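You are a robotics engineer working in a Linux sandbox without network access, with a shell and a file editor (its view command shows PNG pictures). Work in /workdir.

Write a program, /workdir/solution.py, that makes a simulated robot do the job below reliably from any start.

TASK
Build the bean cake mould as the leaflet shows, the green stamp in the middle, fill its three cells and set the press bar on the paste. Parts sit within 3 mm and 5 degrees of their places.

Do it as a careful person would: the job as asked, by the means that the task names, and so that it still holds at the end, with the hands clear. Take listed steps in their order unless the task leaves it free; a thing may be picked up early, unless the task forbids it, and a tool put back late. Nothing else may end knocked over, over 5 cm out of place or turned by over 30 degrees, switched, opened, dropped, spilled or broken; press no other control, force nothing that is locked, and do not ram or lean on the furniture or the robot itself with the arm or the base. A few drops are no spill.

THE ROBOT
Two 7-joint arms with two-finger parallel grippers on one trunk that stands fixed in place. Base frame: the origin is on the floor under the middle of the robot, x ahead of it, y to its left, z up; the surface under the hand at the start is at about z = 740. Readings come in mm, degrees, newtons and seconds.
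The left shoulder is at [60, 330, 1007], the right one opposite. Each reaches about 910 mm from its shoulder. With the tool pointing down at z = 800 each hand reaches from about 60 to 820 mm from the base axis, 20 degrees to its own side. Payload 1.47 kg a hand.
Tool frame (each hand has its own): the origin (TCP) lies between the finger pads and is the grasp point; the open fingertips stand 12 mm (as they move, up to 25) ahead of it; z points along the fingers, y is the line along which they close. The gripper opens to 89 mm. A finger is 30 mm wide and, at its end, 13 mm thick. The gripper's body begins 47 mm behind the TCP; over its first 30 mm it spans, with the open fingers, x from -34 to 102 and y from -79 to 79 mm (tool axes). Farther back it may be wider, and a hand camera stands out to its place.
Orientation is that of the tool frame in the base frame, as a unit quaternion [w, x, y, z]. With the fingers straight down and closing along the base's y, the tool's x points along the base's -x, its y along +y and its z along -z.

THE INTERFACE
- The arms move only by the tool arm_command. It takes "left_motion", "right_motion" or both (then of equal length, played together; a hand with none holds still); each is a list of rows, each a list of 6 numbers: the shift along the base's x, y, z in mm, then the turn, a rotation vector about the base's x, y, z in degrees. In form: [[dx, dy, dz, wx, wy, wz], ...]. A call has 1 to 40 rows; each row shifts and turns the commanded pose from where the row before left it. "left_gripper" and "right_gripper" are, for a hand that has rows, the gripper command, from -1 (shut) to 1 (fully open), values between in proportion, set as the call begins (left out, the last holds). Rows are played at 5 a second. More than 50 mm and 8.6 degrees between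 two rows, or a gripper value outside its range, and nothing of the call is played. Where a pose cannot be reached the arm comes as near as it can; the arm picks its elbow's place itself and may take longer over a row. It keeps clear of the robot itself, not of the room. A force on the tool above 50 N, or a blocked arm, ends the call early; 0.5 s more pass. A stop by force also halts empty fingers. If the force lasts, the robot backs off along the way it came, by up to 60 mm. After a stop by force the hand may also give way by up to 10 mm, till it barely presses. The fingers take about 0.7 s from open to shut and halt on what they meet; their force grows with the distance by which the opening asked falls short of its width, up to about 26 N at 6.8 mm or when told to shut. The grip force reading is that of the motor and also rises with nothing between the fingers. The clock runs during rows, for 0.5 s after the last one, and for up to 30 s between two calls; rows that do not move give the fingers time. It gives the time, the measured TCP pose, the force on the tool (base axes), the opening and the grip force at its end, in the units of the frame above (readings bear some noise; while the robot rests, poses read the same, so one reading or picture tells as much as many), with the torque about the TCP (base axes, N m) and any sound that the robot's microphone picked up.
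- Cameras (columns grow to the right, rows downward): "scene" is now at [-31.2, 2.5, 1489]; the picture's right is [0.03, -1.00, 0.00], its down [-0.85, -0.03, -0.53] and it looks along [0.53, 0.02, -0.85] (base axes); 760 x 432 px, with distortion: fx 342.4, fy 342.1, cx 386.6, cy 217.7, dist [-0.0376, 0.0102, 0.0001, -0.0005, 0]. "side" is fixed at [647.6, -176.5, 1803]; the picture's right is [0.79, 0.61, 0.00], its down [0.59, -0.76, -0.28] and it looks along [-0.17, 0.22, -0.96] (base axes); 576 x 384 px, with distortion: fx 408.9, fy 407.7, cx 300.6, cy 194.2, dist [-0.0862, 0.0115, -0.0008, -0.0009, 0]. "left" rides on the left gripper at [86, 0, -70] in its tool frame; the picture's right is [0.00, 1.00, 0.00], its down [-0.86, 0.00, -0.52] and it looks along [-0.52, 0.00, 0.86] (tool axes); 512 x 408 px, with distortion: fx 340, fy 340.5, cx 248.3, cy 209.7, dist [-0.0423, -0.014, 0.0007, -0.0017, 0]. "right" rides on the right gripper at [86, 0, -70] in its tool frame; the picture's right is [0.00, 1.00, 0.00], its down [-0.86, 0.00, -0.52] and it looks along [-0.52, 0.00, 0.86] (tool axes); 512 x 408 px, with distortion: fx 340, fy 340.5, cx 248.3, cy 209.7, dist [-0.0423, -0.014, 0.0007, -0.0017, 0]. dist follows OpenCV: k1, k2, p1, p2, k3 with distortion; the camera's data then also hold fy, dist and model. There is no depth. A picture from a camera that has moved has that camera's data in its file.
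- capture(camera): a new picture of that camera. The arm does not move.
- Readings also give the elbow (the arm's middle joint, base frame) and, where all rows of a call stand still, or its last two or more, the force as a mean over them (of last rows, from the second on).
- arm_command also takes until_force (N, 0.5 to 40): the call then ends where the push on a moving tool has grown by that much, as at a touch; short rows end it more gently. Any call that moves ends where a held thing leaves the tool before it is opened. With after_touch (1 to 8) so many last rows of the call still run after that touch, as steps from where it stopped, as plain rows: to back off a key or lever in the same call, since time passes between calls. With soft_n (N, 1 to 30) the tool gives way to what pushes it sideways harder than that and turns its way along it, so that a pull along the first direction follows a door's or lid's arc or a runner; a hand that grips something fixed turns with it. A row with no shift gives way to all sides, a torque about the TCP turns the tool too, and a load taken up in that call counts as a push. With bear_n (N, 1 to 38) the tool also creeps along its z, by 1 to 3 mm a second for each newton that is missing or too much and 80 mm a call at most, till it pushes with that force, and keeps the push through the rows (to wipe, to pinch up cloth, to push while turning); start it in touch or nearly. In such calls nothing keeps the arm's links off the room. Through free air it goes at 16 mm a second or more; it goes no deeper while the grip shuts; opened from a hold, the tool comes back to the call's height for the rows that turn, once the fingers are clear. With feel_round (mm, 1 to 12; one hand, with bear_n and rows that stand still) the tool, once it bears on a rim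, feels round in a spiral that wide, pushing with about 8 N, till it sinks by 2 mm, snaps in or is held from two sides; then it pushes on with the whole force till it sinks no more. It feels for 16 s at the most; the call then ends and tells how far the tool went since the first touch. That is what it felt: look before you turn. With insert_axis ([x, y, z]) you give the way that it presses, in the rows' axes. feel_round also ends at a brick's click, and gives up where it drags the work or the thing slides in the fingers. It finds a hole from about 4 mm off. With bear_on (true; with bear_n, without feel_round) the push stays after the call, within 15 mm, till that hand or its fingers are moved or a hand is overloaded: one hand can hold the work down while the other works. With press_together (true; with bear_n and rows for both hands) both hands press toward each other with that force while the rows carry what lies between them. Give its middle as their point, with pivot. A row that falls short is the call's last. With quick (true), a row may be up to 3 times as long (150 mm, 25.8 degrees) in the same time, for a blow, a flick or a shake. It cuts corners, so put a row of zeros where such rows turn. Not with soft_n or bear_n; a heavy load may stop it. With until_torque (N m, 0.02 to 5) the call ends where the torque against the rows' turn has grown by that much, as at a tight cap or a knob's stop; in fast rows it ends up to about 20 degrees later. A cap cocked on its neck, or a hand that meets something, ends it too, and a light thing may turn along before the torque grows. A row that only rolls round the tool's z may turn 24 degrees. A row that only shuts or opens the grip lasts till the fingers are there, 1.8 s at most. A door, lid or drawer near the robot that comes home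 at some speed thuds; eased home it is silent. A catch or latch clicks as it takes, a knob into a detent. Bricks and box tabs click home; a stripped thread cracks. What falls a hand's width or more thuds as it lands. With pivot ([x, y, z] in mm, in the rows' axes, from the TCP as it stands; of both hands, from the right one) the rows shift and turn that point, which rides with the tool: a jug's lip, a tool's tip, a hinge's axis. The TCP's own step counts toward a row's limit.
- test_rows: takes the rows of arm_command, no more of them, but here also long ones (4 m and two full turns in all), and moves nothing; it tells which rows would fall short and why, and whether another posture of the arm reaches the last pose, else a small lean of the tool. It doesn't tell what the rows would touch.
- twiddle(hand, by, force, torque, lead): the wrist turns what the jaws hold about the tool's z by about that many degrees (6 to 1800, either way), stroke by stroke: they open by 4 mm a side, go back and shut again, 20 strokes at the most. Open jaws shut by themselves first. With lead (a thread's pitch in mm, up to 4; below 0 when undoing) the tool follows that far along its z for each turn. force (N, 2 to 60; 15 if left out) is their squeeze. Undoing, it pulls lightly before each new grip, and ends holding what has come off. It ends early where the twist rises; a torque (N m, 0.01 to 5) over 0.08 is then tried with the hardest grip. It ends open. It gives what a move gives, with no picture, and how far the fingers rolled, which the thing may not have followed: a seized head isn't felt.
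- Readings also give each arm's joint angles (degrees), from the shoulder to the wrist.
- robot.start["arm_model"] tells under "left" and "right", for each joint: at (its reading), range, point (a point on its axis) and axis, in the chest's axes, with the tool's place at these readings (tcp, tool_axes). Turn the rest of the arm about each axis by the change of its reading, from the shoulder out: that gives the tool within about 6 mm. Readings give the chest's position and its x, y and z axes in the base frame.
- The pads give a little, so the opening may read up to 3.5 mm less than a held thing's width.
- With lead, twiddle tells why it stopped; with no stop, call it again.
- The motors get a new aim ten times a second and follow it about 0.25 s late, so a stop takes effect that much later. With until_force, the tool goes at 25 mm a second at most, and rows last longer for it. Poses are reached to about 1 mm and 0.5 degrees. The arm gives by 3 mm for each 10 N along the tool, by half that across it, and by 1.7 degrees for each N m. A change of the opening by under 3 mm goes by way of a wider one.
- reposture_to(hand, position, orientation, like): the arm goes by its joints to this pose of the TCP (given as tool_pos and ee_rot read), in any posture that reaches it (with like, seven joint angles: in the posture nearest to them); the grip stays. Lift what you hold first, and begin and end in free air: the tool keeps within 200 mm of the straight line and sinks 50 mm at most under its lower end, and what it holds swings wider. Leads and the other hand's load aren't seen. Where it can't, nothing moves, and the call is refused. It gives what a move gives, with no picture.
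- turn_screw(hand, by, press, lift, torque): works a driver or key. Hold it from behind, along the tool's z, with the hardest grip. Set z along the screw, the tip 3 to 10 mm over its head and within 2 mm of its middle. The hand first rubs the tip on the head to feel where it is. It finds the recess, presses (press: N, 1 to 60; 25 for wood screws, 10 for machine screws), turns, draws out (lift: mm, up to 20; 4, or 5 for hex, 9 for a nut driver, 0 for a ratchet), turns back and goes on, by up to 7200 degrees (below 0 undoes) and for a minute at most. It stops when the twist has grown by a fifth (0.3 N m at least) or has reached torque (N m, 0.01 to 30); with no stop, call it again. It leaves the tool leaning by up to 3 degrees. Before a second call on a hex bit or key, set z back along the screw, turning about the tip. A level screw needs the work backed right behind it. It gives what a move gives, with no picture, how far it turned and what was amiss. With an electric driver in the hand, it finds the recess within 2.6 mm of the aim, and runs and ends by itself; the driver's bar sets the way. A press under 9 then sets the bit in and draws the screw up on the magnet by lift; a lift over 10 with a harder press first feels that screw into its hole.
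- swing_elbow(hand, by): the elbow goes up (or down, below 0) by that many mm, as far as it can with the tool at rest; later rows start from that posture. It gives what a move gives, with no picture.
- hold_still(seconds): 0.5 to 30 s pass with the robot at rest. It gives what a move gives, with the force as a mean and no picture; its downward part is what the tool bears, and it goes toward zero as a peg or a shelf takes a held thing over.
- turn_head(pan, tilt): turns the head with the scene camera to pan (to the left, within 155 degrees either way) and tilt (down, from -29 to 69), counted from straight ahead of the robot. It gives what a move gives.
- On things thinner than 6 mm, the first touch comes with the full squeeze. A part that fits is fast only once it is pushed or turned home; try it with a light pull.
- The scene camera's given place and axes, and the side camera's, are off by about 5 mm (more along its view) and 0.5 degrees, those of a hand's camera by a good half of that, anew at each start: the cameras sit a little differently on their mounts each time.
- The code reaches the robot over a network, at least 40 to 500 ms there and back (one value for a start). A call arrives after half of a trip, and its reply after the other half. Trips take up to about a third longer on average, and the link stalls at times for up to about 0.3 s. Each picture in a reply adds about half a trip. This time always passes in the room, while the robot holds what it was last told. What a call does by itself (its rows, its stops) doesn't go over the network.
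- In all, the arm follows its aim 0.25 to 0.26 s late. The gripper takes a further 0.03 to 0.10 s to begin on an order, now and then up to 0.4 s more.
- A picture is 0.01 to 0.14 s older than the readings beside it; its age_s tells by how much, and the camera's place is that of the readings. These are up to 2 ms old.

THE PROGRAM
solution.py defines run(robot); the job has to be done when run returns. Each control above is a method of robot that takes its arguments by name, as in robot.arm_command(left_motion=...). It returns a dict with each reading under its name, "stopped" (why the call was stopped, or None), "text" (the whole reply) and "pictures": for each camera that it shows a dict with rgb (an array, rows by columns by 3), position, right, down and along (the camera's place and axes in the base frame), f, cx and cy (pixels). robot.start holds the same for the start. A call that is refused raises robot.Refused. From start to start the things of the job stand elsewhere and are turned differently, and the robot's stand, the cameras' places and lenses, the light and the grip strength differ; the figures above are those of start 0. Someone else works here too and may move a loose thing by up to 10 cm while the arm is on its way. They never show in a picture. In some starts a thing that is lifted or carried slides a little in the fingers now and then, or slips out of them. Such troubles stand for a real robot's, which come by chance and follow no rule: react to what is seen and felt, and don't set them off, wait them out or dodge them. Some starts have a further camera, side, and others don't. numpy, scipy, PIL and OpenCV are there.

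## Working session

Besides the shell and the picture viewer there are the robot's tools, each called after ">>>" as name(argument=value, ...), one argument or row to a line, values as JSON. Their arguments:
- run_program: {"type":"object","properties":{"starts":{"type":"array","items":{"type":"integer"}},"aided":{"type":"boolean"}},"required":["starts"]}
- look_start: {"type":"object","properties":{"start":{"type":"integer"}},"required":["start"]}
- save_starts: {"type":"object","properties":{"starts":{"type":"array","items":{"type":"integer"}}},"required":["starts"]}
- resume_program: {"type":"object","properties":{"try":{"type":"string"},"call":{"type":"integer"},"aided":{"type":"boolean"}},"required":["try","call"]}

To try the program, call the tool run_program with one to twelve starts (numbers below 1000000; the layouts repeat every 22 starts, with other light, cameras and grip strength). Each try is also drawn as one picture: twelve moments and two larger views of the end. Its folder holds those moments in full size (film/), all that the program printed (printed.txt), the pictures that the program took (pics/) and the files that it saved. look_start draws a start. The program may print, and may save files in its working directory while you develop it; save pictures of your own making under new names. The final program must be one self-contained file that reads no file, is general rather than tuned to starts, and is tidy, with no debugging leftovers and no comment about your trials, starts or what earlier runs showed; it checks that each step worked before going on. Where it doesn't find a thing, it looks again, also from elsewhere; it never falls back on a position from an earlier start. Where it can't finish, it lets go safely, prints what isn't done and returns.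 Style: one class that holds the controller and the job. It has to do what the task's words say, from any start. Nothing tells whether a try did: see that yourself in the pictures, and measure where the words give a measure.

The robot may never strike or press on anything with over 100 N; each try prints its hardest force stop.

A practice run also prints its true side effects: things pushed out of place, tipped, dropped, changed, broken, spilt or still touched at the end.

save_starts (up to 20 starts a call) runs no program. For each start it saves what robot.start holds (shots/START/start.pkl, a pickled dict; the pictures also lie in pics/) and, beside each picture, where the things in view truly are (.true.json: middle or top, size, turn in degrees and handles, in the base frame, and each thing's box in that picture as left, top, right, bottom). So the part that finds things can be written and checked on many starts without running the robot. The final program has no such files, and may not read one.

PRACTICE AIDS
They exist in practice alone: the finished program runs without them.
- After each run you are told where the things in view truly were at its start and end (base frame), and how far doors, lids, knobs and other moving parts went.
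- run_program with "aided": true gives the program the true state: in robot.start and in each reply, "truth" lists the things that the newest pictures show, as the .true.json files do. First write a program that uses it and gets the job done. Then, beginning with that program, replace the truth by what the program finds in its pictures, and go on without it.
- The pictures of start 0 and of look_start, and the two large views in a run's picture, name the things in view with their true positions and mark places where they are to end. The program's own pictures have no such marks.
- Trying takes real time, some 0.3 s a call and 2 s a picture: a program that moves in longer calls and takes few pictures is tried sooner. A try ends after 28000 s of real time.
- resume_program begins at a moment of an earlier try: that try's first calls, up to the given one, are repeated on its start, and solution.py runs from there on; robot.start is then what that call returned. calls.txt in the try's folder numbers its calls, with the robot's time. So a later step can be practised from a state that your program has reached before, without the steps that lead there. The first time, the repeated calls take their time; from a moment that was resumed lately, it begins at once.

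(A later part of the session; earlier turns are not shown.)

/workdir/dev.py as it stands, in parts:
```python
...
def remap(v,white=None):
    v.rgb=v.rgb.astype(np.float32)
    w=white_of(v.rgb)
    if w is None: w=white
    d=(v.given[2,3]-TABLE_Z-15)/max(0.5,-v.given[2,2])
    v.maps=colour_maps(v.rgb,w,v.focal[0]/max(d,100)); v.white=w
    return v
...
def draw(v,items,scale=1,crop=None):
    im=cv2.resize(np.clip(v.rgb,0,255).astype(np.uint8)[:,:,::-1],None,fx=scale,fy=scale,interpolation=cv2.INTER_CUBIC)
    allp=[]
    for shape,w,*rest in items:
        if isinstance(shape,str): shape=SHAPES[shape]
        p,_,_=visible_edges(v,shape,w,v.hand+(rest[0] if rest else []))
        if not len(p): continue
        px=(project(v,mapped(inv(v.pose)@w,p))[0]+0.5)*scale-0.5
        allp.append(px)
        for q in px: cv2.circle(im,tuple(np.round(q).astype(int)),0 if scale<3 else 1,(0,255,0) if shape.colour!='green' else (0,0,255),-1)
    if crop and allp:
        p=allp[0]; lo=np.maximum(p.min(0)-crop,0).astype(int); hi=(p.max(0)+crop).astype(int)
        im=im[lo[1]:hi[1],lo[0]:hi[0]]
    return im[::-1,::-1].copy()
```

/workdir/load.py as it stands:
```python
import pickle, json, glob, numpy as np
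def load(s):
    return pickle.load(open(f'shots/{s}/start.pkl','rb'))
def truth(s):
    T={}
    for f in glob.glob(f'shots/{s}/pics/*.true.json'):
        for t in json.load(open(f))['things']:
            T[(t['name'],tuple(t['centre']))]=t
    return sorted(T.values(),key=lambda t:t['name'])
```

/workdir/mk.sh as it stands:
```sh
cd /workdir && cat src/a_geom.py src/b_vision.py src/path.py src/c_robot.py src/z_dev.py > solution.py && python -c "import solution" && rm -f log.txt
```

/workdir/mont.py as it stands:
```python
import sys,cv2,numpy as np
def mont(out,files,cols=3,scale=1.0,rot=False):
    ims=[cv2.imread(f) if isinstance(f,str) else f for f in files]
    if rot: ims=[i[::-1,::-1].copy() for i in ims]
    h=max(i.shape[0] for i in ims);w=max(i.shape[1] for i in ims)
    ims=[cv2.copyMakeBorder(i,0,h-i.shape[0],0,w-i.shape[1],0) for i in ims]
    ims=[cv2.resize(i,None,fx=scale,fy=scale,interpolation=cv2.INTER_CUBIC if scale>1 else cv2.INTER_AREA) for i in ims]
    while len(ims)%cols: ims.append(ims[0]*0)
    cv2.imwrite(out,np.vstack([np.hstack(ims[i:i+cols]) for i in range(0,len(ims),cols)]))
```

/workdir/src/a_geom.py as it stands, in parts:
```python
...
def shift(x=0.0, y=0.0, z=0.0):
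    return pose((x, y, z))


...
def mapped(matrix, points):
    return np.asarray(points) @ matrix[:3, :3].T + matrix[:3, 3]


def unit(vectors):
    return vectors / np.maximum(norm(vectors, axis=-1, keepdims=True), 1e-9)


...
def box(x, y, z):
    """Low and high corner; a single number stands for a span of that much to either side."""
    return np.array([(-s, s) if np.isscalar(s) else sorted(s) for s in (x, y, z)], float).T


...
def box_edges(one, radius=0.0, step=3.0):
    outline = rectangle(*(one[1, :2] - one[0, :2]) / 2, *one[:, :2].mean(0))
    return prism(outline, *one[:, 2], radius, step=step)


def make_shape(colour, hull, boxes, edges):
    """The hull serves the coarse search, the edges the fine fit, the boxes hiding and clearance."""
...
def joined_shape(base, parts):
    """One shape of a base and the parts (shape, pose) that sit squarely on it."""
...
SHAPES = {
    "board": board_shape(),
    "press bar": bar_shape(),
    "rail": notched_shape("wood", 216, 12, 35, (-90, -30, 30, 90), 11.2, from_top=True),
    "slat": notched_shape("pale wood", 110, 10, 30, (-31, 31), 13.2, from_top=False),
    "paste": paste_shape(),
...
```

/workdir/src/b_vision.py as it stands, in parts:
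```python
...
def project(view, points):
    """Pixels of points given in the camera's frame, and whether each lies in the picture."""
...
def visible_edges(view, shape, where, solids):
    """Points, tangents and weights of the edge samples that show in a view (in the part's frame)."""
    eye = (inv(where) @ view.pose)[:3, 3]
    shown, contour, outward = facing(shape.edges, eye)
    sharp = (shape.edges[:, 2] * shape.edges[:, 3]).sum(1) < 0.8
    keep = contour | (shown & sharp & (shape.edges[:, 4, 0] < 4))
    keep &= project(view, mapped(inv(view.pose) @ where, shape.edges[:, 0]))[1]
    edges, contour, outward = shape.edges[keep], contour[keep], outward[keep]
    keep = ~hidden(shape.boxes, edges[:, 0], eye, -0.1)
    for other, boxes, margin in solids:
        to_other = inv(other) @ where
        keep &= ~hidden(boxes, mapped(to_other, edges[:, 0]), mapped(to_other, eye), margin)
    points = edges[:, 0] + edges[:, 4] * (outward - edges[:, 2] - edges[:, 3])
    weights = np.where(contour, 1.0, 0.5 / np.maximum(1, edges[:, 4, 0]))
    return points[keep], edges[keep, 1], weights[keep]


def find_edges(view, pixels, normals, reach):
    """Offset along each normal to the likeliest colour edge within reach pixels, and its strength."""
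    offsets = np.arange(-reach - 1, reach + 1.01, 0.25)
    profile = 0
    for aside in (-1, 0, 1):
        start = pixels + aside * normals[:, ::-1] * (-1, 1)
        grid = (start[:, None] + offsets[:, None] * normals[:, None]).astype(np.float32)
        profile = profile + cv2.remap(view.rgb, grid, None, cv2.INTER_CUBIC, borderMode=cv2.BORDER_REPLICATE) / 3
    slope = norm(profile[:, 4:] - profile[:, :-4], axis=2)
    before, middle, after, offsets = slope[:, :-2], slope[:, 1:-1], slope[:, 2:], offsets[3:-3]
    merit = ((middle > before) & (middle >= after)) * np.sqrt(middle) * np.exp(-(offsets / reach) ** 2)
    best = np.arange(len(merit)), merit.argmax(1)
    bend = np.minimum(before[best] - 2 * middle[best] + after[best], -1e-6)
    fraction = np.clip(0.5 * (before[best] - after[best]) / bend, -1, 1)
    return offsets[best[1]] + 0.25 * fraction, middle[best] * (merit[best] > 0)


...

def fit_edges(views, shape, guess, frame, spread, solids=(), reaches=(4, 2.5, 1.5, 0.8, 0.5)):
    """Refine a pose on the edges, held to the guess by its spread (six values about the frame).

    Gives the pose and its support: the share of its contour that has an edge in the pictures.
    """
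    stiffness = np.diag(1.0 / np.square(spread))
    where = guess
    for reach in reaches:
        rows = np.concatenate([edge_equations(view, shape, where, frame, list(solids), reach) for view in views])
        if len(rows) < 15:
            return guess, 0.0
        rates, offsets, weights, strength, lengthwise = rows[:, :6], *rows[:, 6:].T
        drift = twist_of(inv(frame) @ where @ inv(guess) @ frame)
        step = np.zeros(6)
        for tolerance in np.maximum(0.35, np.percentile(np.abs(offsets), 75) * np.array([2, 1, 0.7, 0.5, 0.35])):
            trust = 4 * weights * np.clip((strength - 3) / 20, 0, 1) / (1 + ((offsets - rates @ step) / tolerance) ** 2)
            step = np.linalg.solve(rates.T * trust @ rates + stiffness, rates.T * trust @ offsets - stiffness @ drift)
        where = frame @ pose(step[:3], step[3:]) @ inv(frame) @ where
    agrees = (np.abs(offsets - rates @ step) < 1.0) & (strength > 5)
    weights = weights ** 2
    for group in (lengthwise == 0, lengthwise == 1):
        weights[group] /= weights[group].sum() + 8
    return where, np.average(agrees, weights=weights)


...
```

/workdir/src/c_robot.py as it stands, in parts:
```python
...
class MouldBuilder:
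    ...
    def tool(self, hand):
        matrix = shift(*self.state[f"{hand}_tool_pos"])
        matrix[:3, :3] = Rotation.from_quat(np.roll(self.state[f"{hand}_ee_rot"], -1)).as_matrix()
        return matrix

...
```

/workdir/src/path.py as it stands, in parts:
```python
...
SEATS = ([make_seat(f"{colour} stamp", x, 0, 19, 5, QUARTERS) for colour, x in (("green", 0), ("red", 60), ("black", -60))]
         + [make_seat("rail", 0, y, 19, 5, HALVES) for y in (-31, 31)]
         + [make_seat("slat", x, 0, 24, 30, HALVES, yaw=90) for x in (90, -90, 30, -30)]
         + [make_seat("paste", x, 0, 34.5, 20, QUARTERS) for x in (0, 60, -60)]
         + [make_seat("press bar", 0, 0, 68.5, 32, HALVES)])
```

```bash
cd /workdir; cat runs/009_start8/log.txt; cat >> dev.py <<'E'
def views_of(run):
    out=[]
    with open(glob.glob(f'/workdir/runs/{run}')[0]+'/views.pkl','rb') as f:
        while True:
            try: out.append(pickle.load(f))
            except EOFError: return out
def opened(v):
    if v.rgb.ndim!=3:
        v.rgb=cv2.imdecode(v.rgb,1); remap(v,v.white)
    return v
def mould_of(v):
    return joined_shape(SHAPES['board'],[(SHAPES[SEATS[i].kind],w) for i,w in v.built.items()])
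E
cat > show.py <<'E'
# show.py RUN scale cols idx...   (overlay: held part at the job's estimate, mould)
from dev import *
V=views_of(sys.argv[1]); sc=float(sys.argv[2]); ims=[]
for a in sys.argv[4:]:
    raw=a.endswith('r'); v=opened(V[int(a.rstrip('r'))]); items=[]
    if not raw:
        if v.job and v.caller=='measure':
            w=v.tool@v.job['held']; items=[(v.job['kind'],w),(mould_of(v),v.board,[(w,SHAPES[v.job['kind']].boxes,1)])]
        else: items=[(k,p) for k,p in v.loose]+[(mould_of(v),v.board)]
    ims.append(draw(v,items,sc))
mont('pics/m.png',ims,int(sys.argv[3]))
E
```

```text
survey #56 v14 board 521.4 24.3 740.2 0.1 0.0 87.8 missing [] leaflet 794 30 740 0 0 0
TAKE green stamp right #56 v14 t=75 at 489 -192 740 76 cost 7.5 tilt 0 cant 0 cam -14 -> -2
  refind True -0.5 -0.2 -0.0 -0.0 sup 0.97
  refind True 0.2 0.2 -0.0 0.1 sup 0.99
  refind True -0.1 -0.5 -0.0 0.0 sup 0.96
  took True #65 v17 open 47.3 held 1.0 0.0 0.4 0.0 0.0 0.0
  meas #69 v18 off -0.5 -1.7 102.5 -8.0 0.0 -0.2 | held -2.5 0.4 4.5 -0.0 8.2 0.1 sup 0.84x46 | board -0.1 -0.2 0.3 -0.0 1.00 | land 1.3 0.4 0.3 0.1 F 1 0 -1
  meas #71 v19 off 0.7 -1.2 20.6 -0.7 0.1 -0.3 | held -2.8 0.4 4.9 -0.0 8.6 0.1 sup 0.81x46 | board -0.7 0.3 0.2 0.0 0.98 | land 0.7 -0.2 -1.2 0.2 F 0 -0 -0
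  meas #73 v20 off 0.7 0.0 14.1 8.3 0.3 -0.1 | held 0.9 0.4 0.5 -0.1 0.1 0.4 sup 0.86x46 | board -0.0 -0.1 0.0 -0.0 0.92 | land -0.3 -0.7 -2.0 -0.2 F 0 0 -1
  meas #75 v21 off 0.4 0.2 1.9 0.7 -0.1 -0.1 | held 1.3 0.3 0.2 -0.1 -0.6 0.5 sup 0.93x1 | board 0.3 -0.1 0.1 0.0 0.91 | land -0.2 -0.7 -0.1 0.0 F 0 0 1
  meas #77 v22 off 1.1 0.1 7.5 -0.4 -0.1 -0.2 | held 1.3 0.3 0.5 -0.1 0.0 0.6 sup 0.93x1 | board 0.1 -0.5 0.1 -0.0 0.90 | land 0.3 -1.0 0.1 0.1 F 1 1 -1
  meas #79 v23 off 0.5 0.1 1.8 0.7 -0.0 -0.2 | held 1.4 0.3 0.0 -0.1 -0.6 0.6 sup 0.91x1 | board -0.3 0.4 -0.2 0.0 0.91 | land -0.3 -0.2 -0.1 0.2 F -1 -0 1
  meas #81 v24 off -0.1 1.2 6.7 -0.5 -0.0 -0.2 | held 1.3 0.3 0.3 -0.1 0.2 0.7 sup 0.95x1 | board 0.0 -0.1 0.1 0.0 0.89 | land -1.3 0.1 0.9 0.2 F 0 -0 0
  meas #83 v25 off 0.4 0.1 1.8 0.9 0.0 0.2 | held 1.4 0.3 0.0 -0.1 -0.5 0.6 sup 0.94x1 | board 0.1 -0.0 0.2 -0.0 0.91 | land 0.3 -0.6 -0.5 -0.1 F -0 0 0
  SEATED #86 v26 0.4 0.1 0.3 sup 1.00 0.95
TAKE red stamp right #86 v26 t=131 at 483 -296 740 4 cost 9.3 tilt 0 cant 0 cam -86 -> -92
  refind True 0.1 -0.5 0.0 0.1 sup 1.00
  refind True 0.1 0.1 -0.0 0.2 sup 1.00
  refind True -0.0 -0.4 0.0 -0.1 sup 0.94
  took True #95 v29 open 47.3 held 0.6 0.0 0.9 0.0 0.0 0.0
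  meas #99 v30 off 1.4 0.2 107.0 0.1 0.3 0.2 | held 1.0 0.4 0.8 0.0 -0.1 -0.1 sup 0.89x1 | board 0.6 0.2 -0.1 -0.1 0.97 | land -1.1 -1.8 -0.5 -0.0 F 1 1 -0
  meas #101 v31 off 1.1 1.1 20.4 1.0 0.3 0.2 | held 1.6 0.4 0.5 -0.0 -0.9 -0.1 sup 0.89x1 | board 0.2 0.4 -0.0 0.1 0.94 | land -1.4 -0.8 -0.0 -0.2 F -1 0 0
  meas #103 v32 off 1.5 0.6 8.2 0.0 -0.2 -0.0 | held 1.6 0.3 0.5 -0.1 -0.9 0.1 sup 0.95x1 | board 0.2 -0.1 -0.1 0.0 0.99 | land -0.8 -1.4 -0.1 -0.2 F -1 -0 -0
  meas #105 v33 off 1.5 2.0 7.3 0.1 -0.1 -0.1 | held 1.5 0.3 0.6 -0.1 -0.9 0.2 sup 0.95x1 | board -0.1 0.3 0.0 0.0 0.93 | land -1.9 -1.1 -0.7 -0.1 F 1 -0 1
  meas #107 v34 off 0.5 2.1 8.0 0.1 -0.1 -0.1 | held 1.5 0.2 0.6 -0.1 -0.9 0.2 sup 0.95x1 | board -0.2 -0.2 0.1 0.0 0.95 | land -1.8 -0.5 -0.2 0.1 F 0 0 -0
  meas #109 v35 off 0.9 2.4 7.1 0.3 -0.0 -0.1 | held 1.5 0.2 0.6 -0.1 -0.9 0.3 sup 0.95x1 | board -0.7 -0.0 -0.1 -0.0 0.86 | land -1.4 -1.0 0.1 0.1 F 0 -0 0
  meas #111 v36 off 0.9 0.9 7.9 0.2 0.0 -0.1 | held 1.5 0.2 0.6 -0.1 -0.9 0.2 sup 0.95x1 | board 0.0 -0.0 0.1 -0.0 0.86 | land -0.7 -1.0 -0.1 0.1 F -0 -1 -0
  meas #113 v37 off 0.9 -0.1 6.0 -0.0 0.0 -0.2 | held 1.3 0.2 0.7 -0.2 -0.7 0.4 sup 0.95x1 | board 0.7 -0.2 -0.0 -0.0 0.98 | land -0.4 -1.2 -0.4 0.0 F 0 -1 0
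  meas #115 v38 off 1.0 1.4 8.5 0.2 0.0 0.4 | held 1.5 0.2 0.6 -0.2 -0.9 0.3 sup 0.95x1 | board 0.1 -0.0 0.0 -0.0 0.94 | land -1.5 -1.1 -0.5 -0.3 F -1 1 -1
  meas #117 v39 off 1.3 0.8 7.0 0.3 0.0 0.3 | held 1.5 0.2 0.5 -0.2 -0.9 0.2 sup 0.95x1 | board 0.0 0.2 0.1 0.0 0.96 | land -0.9 -1.2 -0.2 -0.2 F -0 1 -0
```

```bash
cd /workdir && python show.py 009_start8 1.2 2 18 23 26 35
```

```text
(no output)
```

View /workdir/pics/m.png

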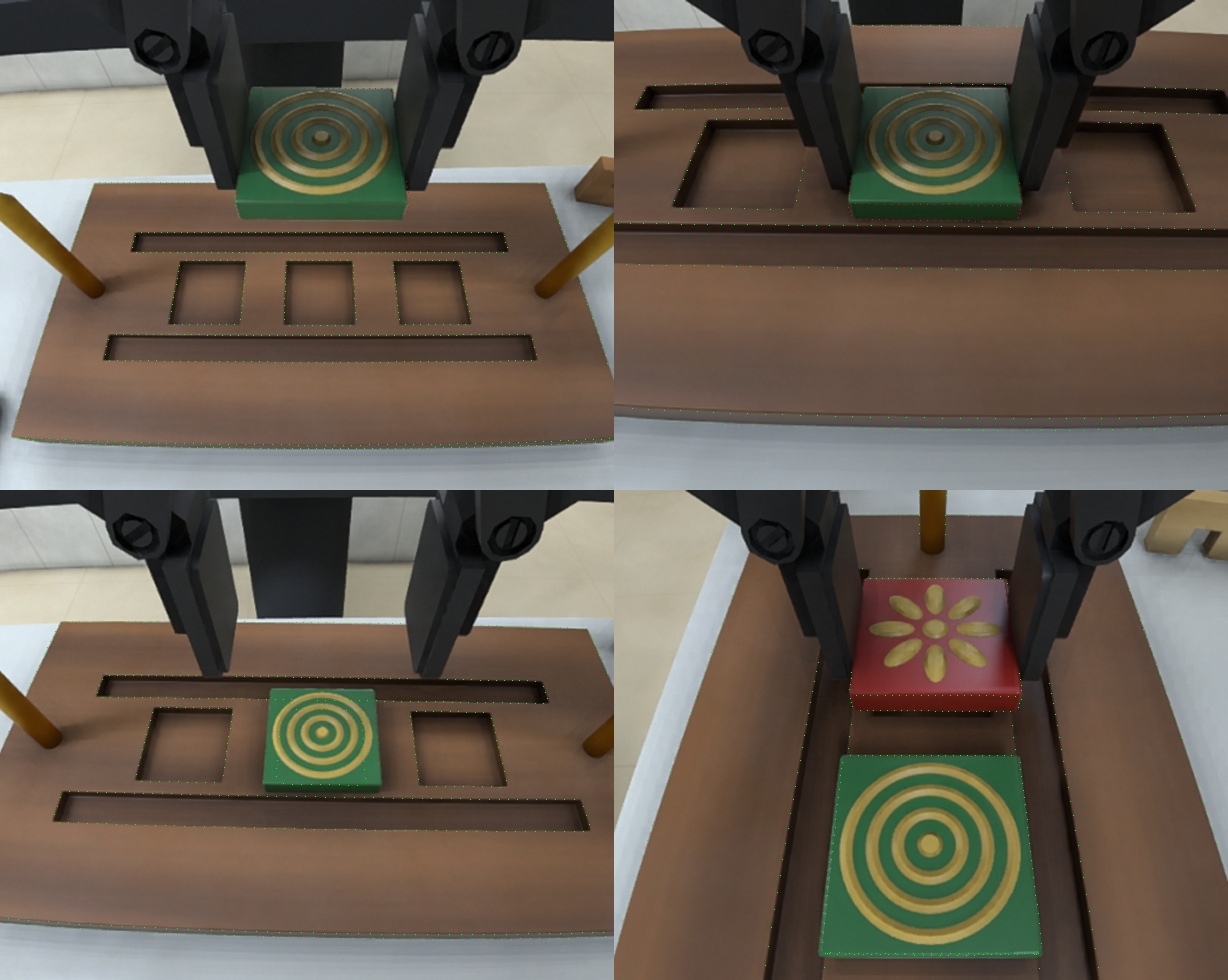

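```bash
cd /workdir && python - <<'E'
s=open('src/b_vision.py').read()
s=s.replace('''    """Points, tangents and weights of the edge samples that show in a view (in the part's frame)."""''',
'''    """Points, tangents, ways out and weights of the edge samples that show in a view (in the part's frame)."""''')
s=s.replace("    return points[keep], edges[keep, 1], weights[keep]\n","    return points[keep], edges[keep, 1], outward[keep], weights[keep]\n")
a=s.index("def find_edges"); b=s.index("def fit_edges")
s=s[:a]+'''def find_edges(view, field, pixels, normals, contour, reach):
    """Offset along each normal to the likeliest edge within reach pixels, and its strength.

    On a contour, an edge where the part's colour ends counts for more.
    """
    offsets = np.arange(-reach - 1.75, reach + 1.76, 0.25)

    def along(image, aside):
        start = pixels + aside * normals[:, ::-1] * (-1, 1)
        grid = (start[:, None] + offsets[:, None] * normals[:, None]).astype(np.float32)
        return cv2.remap(image, grid, None, cv2.INTER_CUBIC, borderMode=cv2.BORDER_REPLICATE)

    profile, colour = sum(along(view.rgb, aside) for aside in (-1, 0, 1))[:, 3:-3] / 3, along(field, 0)
    slope = norm(profile[:, 4:] - profile[:, :-4], axis=2)
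    before, middle, after, offsets = slope[:, :-2], slope[:, 1:-1], slope[:, 2:], offsets[6:-6]
    merit = ((middle > before) & (middle >= after)) * np.sqrt(middle) * np.exp(-(offsets / reach) ** 2)
    merit *= 1 + 2 * contour[:, None] * np.clip(colour[:, :-12] - colour[:, 12:], 0, 1)
    best = np.arange(len(merit)), merit.argmax(1)
    bend = np.minimum(before[best] - 2 * middle[best] + after[best], -1e-6)
    fraction = np.clip(0.5 * (before[best] - after[best]) / bend, -1, 1)
    return offsets[best[1]] + 0.25 * fraction, middle[best] * (merit[best] > 0)


def edge_equations(view, shape, where, frame, solids, reach):
    """Per edge sample: how it moves (px) per twist about the frame; offset, weight, strength, direction."""
    points, tangents, outward, weights = visible_edges(view, shape, where, view.hand + solids)
    if not len(points):
        return np.zeros((0, 10))
    lengthwise = np.abs(tangents[:, 0]) > 0.9
    to_frame, to_camera = inv(frame) @ where, inv(view.pose) @ frame
    points, tangents, outward = mapped(to_frame, points), tangents @ to_frame[:3, :3].T, outward @ to_frame[:3, :3].T
    in_camera = mapped(to_camera, points)
    pixels = project(view, in_camera)[0]
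    rates = np.stack([project(view, in_camera + 0.01 * axis)[0] - pixels for axis in to_camera[:3, :3].T], -1) * 100
    normals = unit((rates @ tangents[..., None])[..., 0])[:, ::-1] * (-1, 1)
    normals *= np.where(normals[:, None] @ rates @ outward[..., None] < 0, -1, 1)[:, 0]
    gradient = (normals[:, None] @ rates)[:, 0]
    reach = np.clip(reach * view.focal[0] / np.median(in_camera[:, 2]), 2, 16)
    offsets, strength = find_edges(view, view.maps[shape.colour], pixels, normals, weights == 1, reach)
    return np.c_[gradient, np.radians(np.cross(points, gradient)), offsets, weights, strength, lengthwise]


'''+s[b:]
open('src/b_vision.py','w').write(s)
E
sed -i 's/p,_,_=visible_edges/p,*_=visible_edges/' dev.py
cat >> dev.py <<'E'
def refit(make,p0,groups,free=None,iters=4,prior=None):
    """groups: list of [views(or (view,solids) pairs), pose, spread]; Gauss-Newton on shape parameters and poses."""
    p=np.array(p0,float); n=len(p)
    for it in range(iters):
        sh=make(*p); H=np.zeros((n,n)); g=np.zeros(n); ss=[]
        alt=[make(*(p+0.02*np.eye(n)[i])) for i in range(n)]
        for G in groups:
            vs,w,spread,solids=G
            w,sup=fit_edges(vs,sh,w,w,spread,solids,reaches=(1.5,0.8,0.5)); G[1]=w
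            A=[];B=[];y=[];W=[]
            for v in vs:
                rows=edge_equations(v,sh,w,w,list(solids),0.8)
                if not len(rows): continue
                pts=visible_edges(v,sh,w,v.hand+list(solids))[0]
                D=[]
                for a in alt:
                    q=visible_edges(v,a,w,v.hand+list(solids))[0]
                    d=q[None]-pts[:,None]; j=norm(d,axis=2).argmin(1); d=d[np.arange(len(pts)),j]
                    d[norm(d,axis=1)>0.1]=0
                    D.append((rows[:,:3]*d).sum(1)/0.02)
                A.append(rows[:,:6]);B.append(np.array(D).T);y.append(rows[:,6]);W.append(rows[:,7]*np.clip((rows[:,8]-3)/20,0,1)/(1+(rows[:,6]/0.6)**2))
            A,B,y,W=map(np.concatenate,(A,B,y,W))
            AA=A.T*W@A+np.diag(0.25/np.square(spread)); AB=A.T*W@B
            H+=B.T*W@B-AB.T@np.linalg.solve(AA,AB); g+=B.T*W@y-AB.T@np.linalg.solve(AA,A.T*W@y)
            ss.append((sup,np.sqrt(np.average(y**2,weights=W))))
        p=p+np.linalg.solve(H+0.5*np.eye(n),g)
    return p,np.sqrt(np.diag(inv(H+1e-6*np.eye(n))))*0.3,np.array(ss)
E
cat > t7.py <<'E'
from dev import *
V=views_of('009_start8')
print([t for t in V[-1].truth if 'stamp' in t['name']])
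def mk(colour):
    def make(h,lo,hi,r):
        plate=box(h,h,(lo,hi)); return make_shape(colour,plate,[plate,box(18,18,(0,lo))],[box_edges(plate,r,step=2.13)])
    return make
R=(5,5,.002,.002,.002,5)
for col,idx in (('green',(15,16,17)),('red',(27,28,29))):
    vs=[opened(V[i]) for i in idx]
    w=vs[-1].job['pose'].copy(); w[2,3]=740.3
    print(col,*refit(mk(col),(23.5,5,13,0.5),[[[v],w,R,[]] for v in vs]))
    print(col,'joint',*refit(mk(col),(23.5,5,13,0.5),[[vs,w,R,[]]]))
G=[]
for i in (22,24,26,30,31,32,35,38):
    v=opened(V[i]); b=v.board
    b,_=fit_edges([v],SHAPES['board'],b,b,(3,3,3,1,1,1),[(v.tool@v.job['held'],SHAPES['red stamp'].boxes,2),(b@shift(z=19),SHAPES['red stamp'].boxes,2)])
    if i>25: G.append([[v],b@shift(z=19),R,[(v.tool@v.job['held'],SHAPES['red stamp'].boxes,2)]*(i>26)])
print('seated',*refit(mk('green'),(23.5,5,13,0.5),G))
E
python t7.py
```

```text
[{'name': 'flower stamp', 'centre': [525.0, 86.0, 774.0], 'size': [47.0, 47.0, 16.0], 'yaw': 179.0, 'tilt': 1, 'foot_top_z': [766.0, 782.0]}, {'name': 'ring stamp', 'centre': [521.0, 24.0, 769.0], 'size': [47.0, 47.0, 16.0], 'yaw': -2.0, 'tilt': 0, 'foot_top_z': [761.0, 776.0]}, {'name': 'lattice stamp', 'centre': [491.0, -376.0, 748.0], 'size': [47.0, 47.0, 16.0], 'yaw': 176.0, 'tilt': 0, 'foot_top_z': [740.0, 755.0]}]
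green [23.29  4.45 13.69  0.93] [0.05 0.23 0.21 0.14] [[1.   0.14]
 [0.98 0.2 ]
 [0.96 0.24]]
green joint [23.59  2.99 12.21  0.89] [0.03 0.13 0.11 0.15] [[0.94 0.3 ]]
red [23.51  3.59 12.54  0.71] [0.05 0.23 0.21 0.13] [[1.   0.16]
 [1.   0.16]
 [1.   0.23]]
red joint [23.5   3.65 12.55  0.64] [0.03 0.11 0.1  0.13] [[1.   0.23]]
seated [23.45  5.41 14.11 -0.46] [0.03 0.18 0.13 0.05] [[0.86 0.45]
 [0.98 0.28]
 [0.98 0.26]
 [0.91 0.23]
 [0.96 0.24]
 [0.97 0.24]]
```

```bash
cd /workdir && sed -n '72,77p;102,108p' runs/009_start8/calls.txt | cut -c1-420; python - <<'E'
from dev import *
V=views_of('009_start8')
for i in (20,21,22,23,24,25,32,33,34,35,36,37): print(i,V[i].aim[:3,3],V[i].tool[:3,3],[t['foot_top_z'] for t in V[i].truth if t['name']==('ring stamp' if i<26 else 'flower stamp')])
E
```

```text
72 118.6 s arm_command
73 118.6 s capture
74 122.0 s arm_command
75 122.0 s capture
76 123.0 s arm_command
77 123.0 s capture
102 156.2 s arm_command
103 156.2 s capture
104 158.1 s arm_command
105 158.2 s capture
106 159.1 s arm_command
107 159.1 s capture
108 160.8 s arm_command
20 [524.8   23.79 801.61] [524.84  24.53 803.64] [[770.0, 792.0]]
21 [520.47  23.87 791.21] [520.34  24.54 791.29] [[761.0, 777.0]]
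22 [520.21  24.18 797.4 ] [520.54  25.22 797.34] [[767.0, 783.0]]
23 [520.74  24.2  790.89] [520.46  24.36 790.95] [[761.0, 777.0]]
24 [520.26  23.9  797.18] [519.    23.86 796.29] [[766.0, 782.0]]
25 [520.46  23.93 790.83] [520.8   24.47 791.29] [[761.0, 777.0]]
32 [523.75  86.17 797.67] [525.16  86.96 797.77] [[767.0, 783.0]]
33 [523.72  86.32 796.19] [524.91  88.18 796.9 ] [[766.0, 782.0]]
34 [523.37  86.32 797.59] [523.97  88.13 797.73] [[767.0, 783.0]]
35 [523.4   86.21 796.89] [524.46  87.57 796.75] [[766.0, 782.0]]
36 [523.44  85.31 797.69] [524.44  86.02 797.78] [[767.0, 783.0]]
37 [523.46  85.27 795.38] [524.64  85.61 795.77] [[765.0, 781.0]]
```

```bash
cd /workdir && cat > solution.py <<'E'
def run(robot):
    def show(n,o):
        print(n,'|',' | '.join(l for l in o['text'].split('\n') if not l.startswith(('left_','chest','head','right_joint','right_elbow','right_ee','right_grip','truth')))[:520])
    def tr():
        o=robot.capture(camera='right'); print([(t['name'][:5],t['centre'],t['foot_top_z'],t['yaw']) for t in o['truth'] if t['name'] in ('flower stamp','mould board')])
    show('bear',robot.arm_command(right_motion=[[0]*6]*5,bear_n=4)); tr()
    show('feel',robot.arm_command(right_motion=[[0]*6]*5,bear_n=6,feel_round=3,insert_axis=[0,0,-1])); tr()
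E
```

```text
(no output)
```

>>> resume_program(
  try="009_start8",
  call=104,
  aided=true,
)

```text
start 8: the program ran to its end; ended at 162 s after 4 calls; force stops 0; side effects: cm flower is still touched; picture: runs/010_start8/film.png
truly, at the start (base frame, mm): mould board middle [521.0, 24.0, 796.0], turned -92.0 degrees; mould rail middle [468.0, 313.0, 757.0], turned -103.0 degrees; mould rail middle [529.0, 378.0, 757.0], turned -94.0 degrees; cross slat middle [829.0, 399.0, 755.0], turned 171.0 degrees; cross slat middle [650.0, 383.0, 755.0], turned -104.0 degrees; cross slat middle [691.0, 174.0, 755.0], turned 172.0 degrees; cross slat middle [712.0, 246.0, 755.0], turned 179.0 degrees; flower stamp middle [483.0, -296.0, 748.0], turned -175.0 degrees; ring stamp middle [489.0, -192.0, 748.0], turned -14.0 degrees; lattice stamp middle [491.0, -376.0, 748.0], turned 176.0 degrees; bean paste block middle [705.0, -386.0, 757.0], turned 40.0 degrees; bean paste block middle [827.0, -259.0, 757.0], turned 25.0 degrees; bean paste block middle [742.0, -237.0, 757.0], turned -167.0 degrees; press bar middle [702.0, -1.0, 765.0], turned -95.0 degrees; paste tray middle [609.0, -270.0, 744.0], turned -90.0 degrees
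truly, at the end (base frame, mm): mould board middle [521.0, 24.0, 796.0], turned -92.0 degrees; mould rail middle [468.0, 313.0, 757.0], turned -103.0 degrees; mould rail middle [529.0, 378.0, 757.0], turned -94.0 degrees; cross slat middle [829.0, 399.0, 755.0], turned 171.0 degrees; cross slat middle [650.0, 383.0, 755.0], turned -104.0 degrees; cross slat middle [691.0, 174.0, 755.0], turned 172.0 degrees; cross slat middle [712.0, 246.0, 755.0], turned 179.0 degrees; flower stamp middle [522.0, 84.0, 769.0], turned 178.0 degrees; ring stamp middle [521.0, 24.0, 769.0], turned -2.0 degrees; lattice stamp middle [491.0, -376.0, 748.0], turned 176.0 degrees; bean paste block middle [705.0, -386.0, 757.0], turned 40.0 degrees; bean paste block middle [827.0, -259.0, 757.0], turned 25.0 degrees; bean paste block middle [742.0, -237.0, 757.0], turned -167.0 degrees; press bar middle [702.0, -1.0, 765.0], turned -95.0 degrees; paste tray middle [609.0, -270.0, 744.0], turned -90.0 degrees; leaflet middle [897.0, 30.0, 873.0], turned -91.0 degrees
bear | time_s: 156.1 | right_tool_pos: [524.5, 88.5, 796.8] | right_wrist_force: [-1.5, -1.2, 5.5] | right_mean force: [-0.88, -0.95, 3.79] | right_moment: [0.03, -0.02, 0.0] | right_opening: 46.7 | right joints allow a turn about the tool's z of: [60.0, -340.0]
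[('mould', [521.0, 24.0, 796.0], [740.0, 852.0], -92.0), ('flowe', [524.0, 87.0, 774.0], [766.0, 782.0], 178.0)]
feel | time_s: 161.4 | right_tool_pos: [522.4, 84.9, 791.6] | right_wrist_force: [0.4, 0.7, 0.6] | right_mean force: [0.12, -0.46, 5.06] | right_moment: [0.01, 0.02, 0.0] | right_opening: 46.7 | right joints allow a turn about the tool's z of: [70.0, -340.0] | the right tool went since the first touch: [-2.2, -3.4, -4.9] | stopped in row 5 (right hand): it sank and bears again, or is held from two sides; the commanded pose is now the measured one
[('mould', [521.0, 24.0, 796.0], [740.0, 852.0], -92.0), ('flowe', [522.0, 84.0, 769.0], [761.0, 777.0], 178.0)]
```

```bash
cd /workdir && ls && wc -l src/* && cat src/a_geom.py
```

```text
calib8.npy
calib_all.pkl
chk.py
col.py
col2.py
dev.py
fb.py
ff.py
ff2.py
fp.py
fs.py
fs2.py
load.py
mk.sh
mont.py
o1.txt
o2.txt
off.py
overview.txt
pics
plot.py
runs
shots
show.py
solution.py
src
start0
t1.py
t2.py
t3.py
t4.py
t5.py
t6.py
t7.py
v1.py
xbase.py
  254 src/a_geom.py
  358 src/b_vision.py
  440 src/c_robot.py
   36 src/d_tmp.py
   77 src/path.py
   89 src/z_dev.py
 1254 total
"""Builds the bean cake mould: stamps, rails, cross slats, paste blocks, press bar.

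Each part is found by fitting a model of its edges to the hand cameras' pictures. A held part and
the board are measured in one picture, the part is lowered under a force guard, and its seat is
checked before the next part is taken. Lengths are in mm, angles in degrees, poses are 4 x 4.
"""
from functools import lru_cache
from itertools import count, product
from types import SimpleNamespace

import cv2
import numpy as np
from numpy.linalg import inv, norm
from scipy.optimize import least_squares
from scipy.spatial.transform import Rotation

TABLE_Z = 740.0
BOARD_TOP = 24.0
POST_TOP = 112.0
FULL_OPENING = 89.0
SIDE = {"left": 1, "right": -1}


# ---------------------------------------------------------------- poses and boxes

def pose(position=(0, 0, 0), turn=(0, 0, 0)):
    matrix = np.eye(4)
    matrix[:3, :3] = Rotation.from_rotvec(turn, degrees=True).as_matrix()
    matrix[:3, 3] = position
    return matrix


def shift(x=0.0, y=0.0, z=0.0):
    return pose((x, y, z))


def spin(x=0.0, y=0.0, z=0.0):
    return pose(turn=(x, y, z))


def turn_of(matrix):
    return Rotation.from_matrix(matrix[:3, :3]).as_rotvec(degrees=True)


def twist_of(matrix):
    return np.r_[matrix[:3, 3], turn_of(matrix)]


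def yaw_of(matrix):
    return np.degrees(np.arctan2(matrix[1, 0], matrix[0, 0]))


def tilt_of(matrix):
    return np.degrees(np.arccos(np.clip(matrix[2, 2], -1, 1)))


def mapped(matrix, points):
    return np.asarray(points) @ matrix[:3, :3].T + matrix[:3, 3]


def unit(vectors):
    return vectors / np.maximum(norm(vectors, axis=-1, keepdims=True), 1e-9)


def tool_pose(position, heading=0.0, lean=0.0):
    """Fingers down, the camera looking towards the heading, the tips leaning that way."""
    return pose(position) @ spin(z=heading) @ spin(y=180 - lean)


def box(x, y, z):
    """Low and high corner; a single number stands for a span of that much to either side."""
    return np.array([(-s, s) if np.isscalar(s) else sorted(s) for s in (x, y, z)], float).T


def corners(boxes):
    return np.array([corner for one in boxes for corner in product(*one.T)])


def box_distance(boxes, points):
    """The least distance of the points from the boxes, below zero inside."""
    beyond = np.maximum(boxes[:, 0] - points[:, None], points[:, None] - boxes[:, 1])
    return np.min(norm(np.maximum(beyond, 0), axis=2) + np.minimum(beyond.max(2), 0), initial=np.inf)


def hidden(boxes, points, eye, margin):
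    """For each point, whether one of the boxes, grown by the margin, stands between it and the eye."""
    ray = np.where(np.abs(eye - points) < 1e-9, 1e-9, eye - points)[:, None]
    low = (boxes[:, 0] - margin - points[:, None]) / ray
    high = (boxes[:, 1] + margin - points[:, None]) / ray
    enter, leave = np.minimum(low, high).max(2), np.maximum(low, high).min(2)
    return ((leave > enter) & (leave > 0) & (enter < 1)).any(1)


# ---------------------------------------------------------------- shapes

def rectangle(half_x, half_y, x=0.0, y=0.0):
    return np.array([(-half_x, -half_y), (half_x, -half_y), (half_x, half_y), (-half_x, half_y)]) + (x, y)


def circle(radius, x):
    angles = np.radians(np.arange(0, 360, 15))
    return np.c_[x + radius * np.cos(angles), radius * np.sin(angles)]


def prism(outline, low, high, radius=0.0, rims=(0, 1), sides=True, step=3.0):
    """Samples on the edges of an outline (anticlockwise; clockwise for a hole) drawn out along z.

    A sample is a row of five vectors: point, tangent, both faces' normals, and the edge's radius.
    """
    def spaced(length):
        count = max(1, int((length - 2 * radius) / step))
        return radius + (length - 2 * radius) * (np.arange(count) + 0.8) / (count + 0.6)

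    points = np.c_[outline, np.zeros(len(outline))]
    spans = np.roll(points, -1, 0) - points
    up = np.array([0.0, 0.0, 1.0])
    normals = np.cross(unit(spans), up)
    rows = []
    for point, span, normal, before in zip(points, spans, normals, np.roll(normals, 1, 0)):
        for rim, along in product(rims, spaced(norm(span))):
            place = point + along * unit(span) + (low, high)[rim] * up
            rows.append([place, unit(span), normal, (2 * rim - 1) * up, [radius] * 3])
        if sides and np.cross(before, normal)[2] > 0:
            rounding = [radius if abs(before @ normal) < 0.1 else 0.0] * 3
            rows += [[point + (low + z) * up, up, before, normal, rounding] for z in spaced(high - low)]
    return np.array(rows)


def box_edges(one, radius=0.0, step=3.0):
    outline = rectangle(*(one[1, :2] - one[0, :2]) / 2, *one[:, :2].mean(0))
    return prism(outline, *one[:, 2], radius, step=step)


def make_shape(colour, hull, boxes, edges):
    """The hull serves the coarse search, the edges the fine fit, the boxes hiding and clearance."""
    edges = np.concatenate(edges)
    step = np.clip(np.ptp(hull, axis=0).max() / 10, 7, 20)
    return SimpleNamespace(colour=colour, hull=hull, boxes=np.array(boxes), edges=edges,
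                           outline=box_edges(hull, step=step), middle=hull.mean(0),
                           points=np.r_[edges[::2, 0], corners(boxes)])


def notched_shape(colour, length, thickness, height, notches, width, from_top):
    depth, chamfer = 15.3, 1.5
    outline = [(-length / 2, 0), (length / 2, 0), (length / 2, height)]
    for x in sorted(notches, reverse=True):
        side = [(width / 2 + chamfer, height), (width / 2, height - chamfer), (width / 2, height - depth)]
        outline += [(x + u, z) for u, z in side] + [(x - u, z) for u, z in side[::-1]]
    outline.append((-length / 2, height))
    ends = [-length / 2] + [x + s * width / 2 for x in sorted(notches) for s in (-1, 1)] + [length / 2]
    back, teeth = (0, height - depth), (height - depth, height)
    if not from_top:
        outline = [(x, height - z) for x, z in outline[::-1]]
        back, teeth = (depth, height), (0, depth)
    boxes = [box(length / 2, thickness / 2, back)]
    boxes += [box(span, thickness / 2, teeth) for span in zip(ends[::2], ends[1::2])]
    edges = prism(outline, -thickness / 2, thickness / 2, 0.6, step=2.0)[:, :, [0, 2, 1]]
    return make_shape(colour, box(length / 2, thickness / 2, (0, height)), boxes, [edges])


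def board_shape():
    slab = box(145, 75, (0, BOARD_TOP))
    hollows = [rectangle(18.75, 18.75, x=x) for x in (-60, 0, 60)]
    hollows += [rectangle(108.75, 6.75, y=y) for y in (-31, 31)]
    edges = [box_edges(slab, step=4.0)]
    edges += [prism(hollow[::-1], 0, BOARD_TOP, rims=(1,), sides=False, step=4.0) for hollow in hollows]
    edges += [prism(circle(5, x), BOARD_TOP + 3, 100, rims=(), step=4.0) for x in (-122, 122)]
    posts = [box((x - 4.5, x + 4.5), 4.5, (BOARD_TOP, POST_TOP)) for x in (-122, 122)]
    return make_shape("wood", slab, [slab] + posts, edges)


def stamp_shape(colour):
    plate = box(23.5, 23.5, (5, 13))
    edges = [box_edges(plate, 0.5, step=2.0)]
    if colour == "black":
        diamond = 5.5 * np.array([(1, 0), (0, 1), (-1, 0), (0, -1)])
        edges += [prism(diamond + place, 13, 15, rims=(1,), sides=False) for place in product((-13.5, 0, 13.5), repeat=2)]
    return make_shape(colour, plate, [plate, box(18, 18, (0, 5))], edges)


def paste_shape():
    block = box(21, 21, (0, 34))
    return make_shape("yellow", block, [block], [box_edges(block, 3.0, step=2.0)])


def bar_shape():
    beam, handle = box(108, 22, (12, 26)), box(40, 11, (16, 50))
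    pads = [box((x - 22, x + 22), 22, (0, 12)) for x in (-60, 0, 60)]
    edges = [box_edges(beam, 2.0), box_edges(handle, 5.0)] + [box_edges(pad, 0.5) for pad in pads]
    edges += [prism(circle(18, x), 12, 26) for x in (-122, 122)]
    edges += [prism(circle(7.4, x)[::-1], 12, 26, rims=(1,), sides=False) for x in (-122, 122)]
    eyes = [box((x - 15, x + 15), 15, (12, 26)) for x in (-122, 122)]
    return make_shape("wood", box(138, 21, (10, 26)), [beam, handle] + pads + eyes, edges)


def joined_shape(base, parts):
    """One shape of a base and the parts (shape, pose) that sit squarely on it."""
    boxes, edges = list(base.boxes), [base.edges]
    for shape, where in parts:
        moved = [mapped(where, corners([one])) for one in shape.boxes]
        boxes += [np.sort(points, 0).reshape(2, 4, 3).mean(1) for points in moved]
        turned = shape.edges[:, :4] @ where[:3, :3].T
        turned[:, 0] += where[:3, 3]
        edges.append(np.concatenate([turned, shape.edges[:, 4:]], 1))
    return make_shape(base.colour, base.hull, boxes, edges)


def solid_shape(boxes, step):
    hull = np.array([boxes[:, 0].min(0), boxes[:, 1].max(0)])
    return make_shape(None, hull, boxes, [box_edges(one, step=step) for one in boxes])


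def gap_between(shape, where, other, other_where):
    """The least distance between two shapes, below zero where they overlap; 40 at most."""
    gap = 40.0
    for first, second, relative in ((shape, other, inv(where) @ other_where), (other, shape, inv(other_where) @ where)):
        points = mapped(relative, second.points)
        near = ((points > first.boxes[:, 0].min(0) - gap) & (points < first.boxes[:, 1].max(0) + gap)).all(1)
        gap = min(gap, box_distance(first.boxes, points[near]))
    return gap


SHAPES = {
    "board": board_shape(),
    "press bar": bar_shape(),
    "rail": notched_shape("wood", 216, 12, 35, (-90, -30, 30, 90), 11.2, from_top=True),
    "slat": notched_shape("pale wood", 110, 10, 30, (-31, 31), 13.2, from_top=False),
    "paste": paste_shape(),
    "green stamp": stamp_shape("green"),
    "red stamp": stamp_shape("red"),
    "black stamp": stamp_shape("black"),
}
LEAFLET_SLOPE = 26.0
LEAFLET = solid_shape(np.array([box((z * np.tan(np.radians(LEAFLET_SLOPE)) - 8, 200), 218, (z, z + 30))
                                for z in range(0, 265, 30)]), 20.0)


def tip_reach(opening):
    """How far the fingertips stand ahead of the TCP: they ride on a parallelogram of 55 mm links."""
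    return np.sqrt(55 ** 2 - (opening / 2 - 9) ** 2) - 30


def finger_boxes(opening):
    tip, inner = tip_reach(opening), opening / 2
    layers = [(15, 0, 7, 0, 44), (9, 7, 14, 3, 44), (16, 2, 19, 37, 75), (14, 19, 32, 48, 75)]
    return np.array([box(half, (s * (inner + near), s * (inner + far)), (tip - front, tip - back))
                     for half, near, far, front, back in layers for s in (-1, 1)])


@lru_cache
def hand_shape(opening):
    body = [box(30, 50, (-85, -46)), box((-56, 40), 52, (-160, -85)), box(9, 79, (-90, -44)),
            box((70, 104), 16, (-100, -59)), box((40, 90), 8, (-135, -80)), box(48, 48, (-290, -160))]
    return solid_shape(np.r_[finger_boxes(opening), body], 6.0)
```

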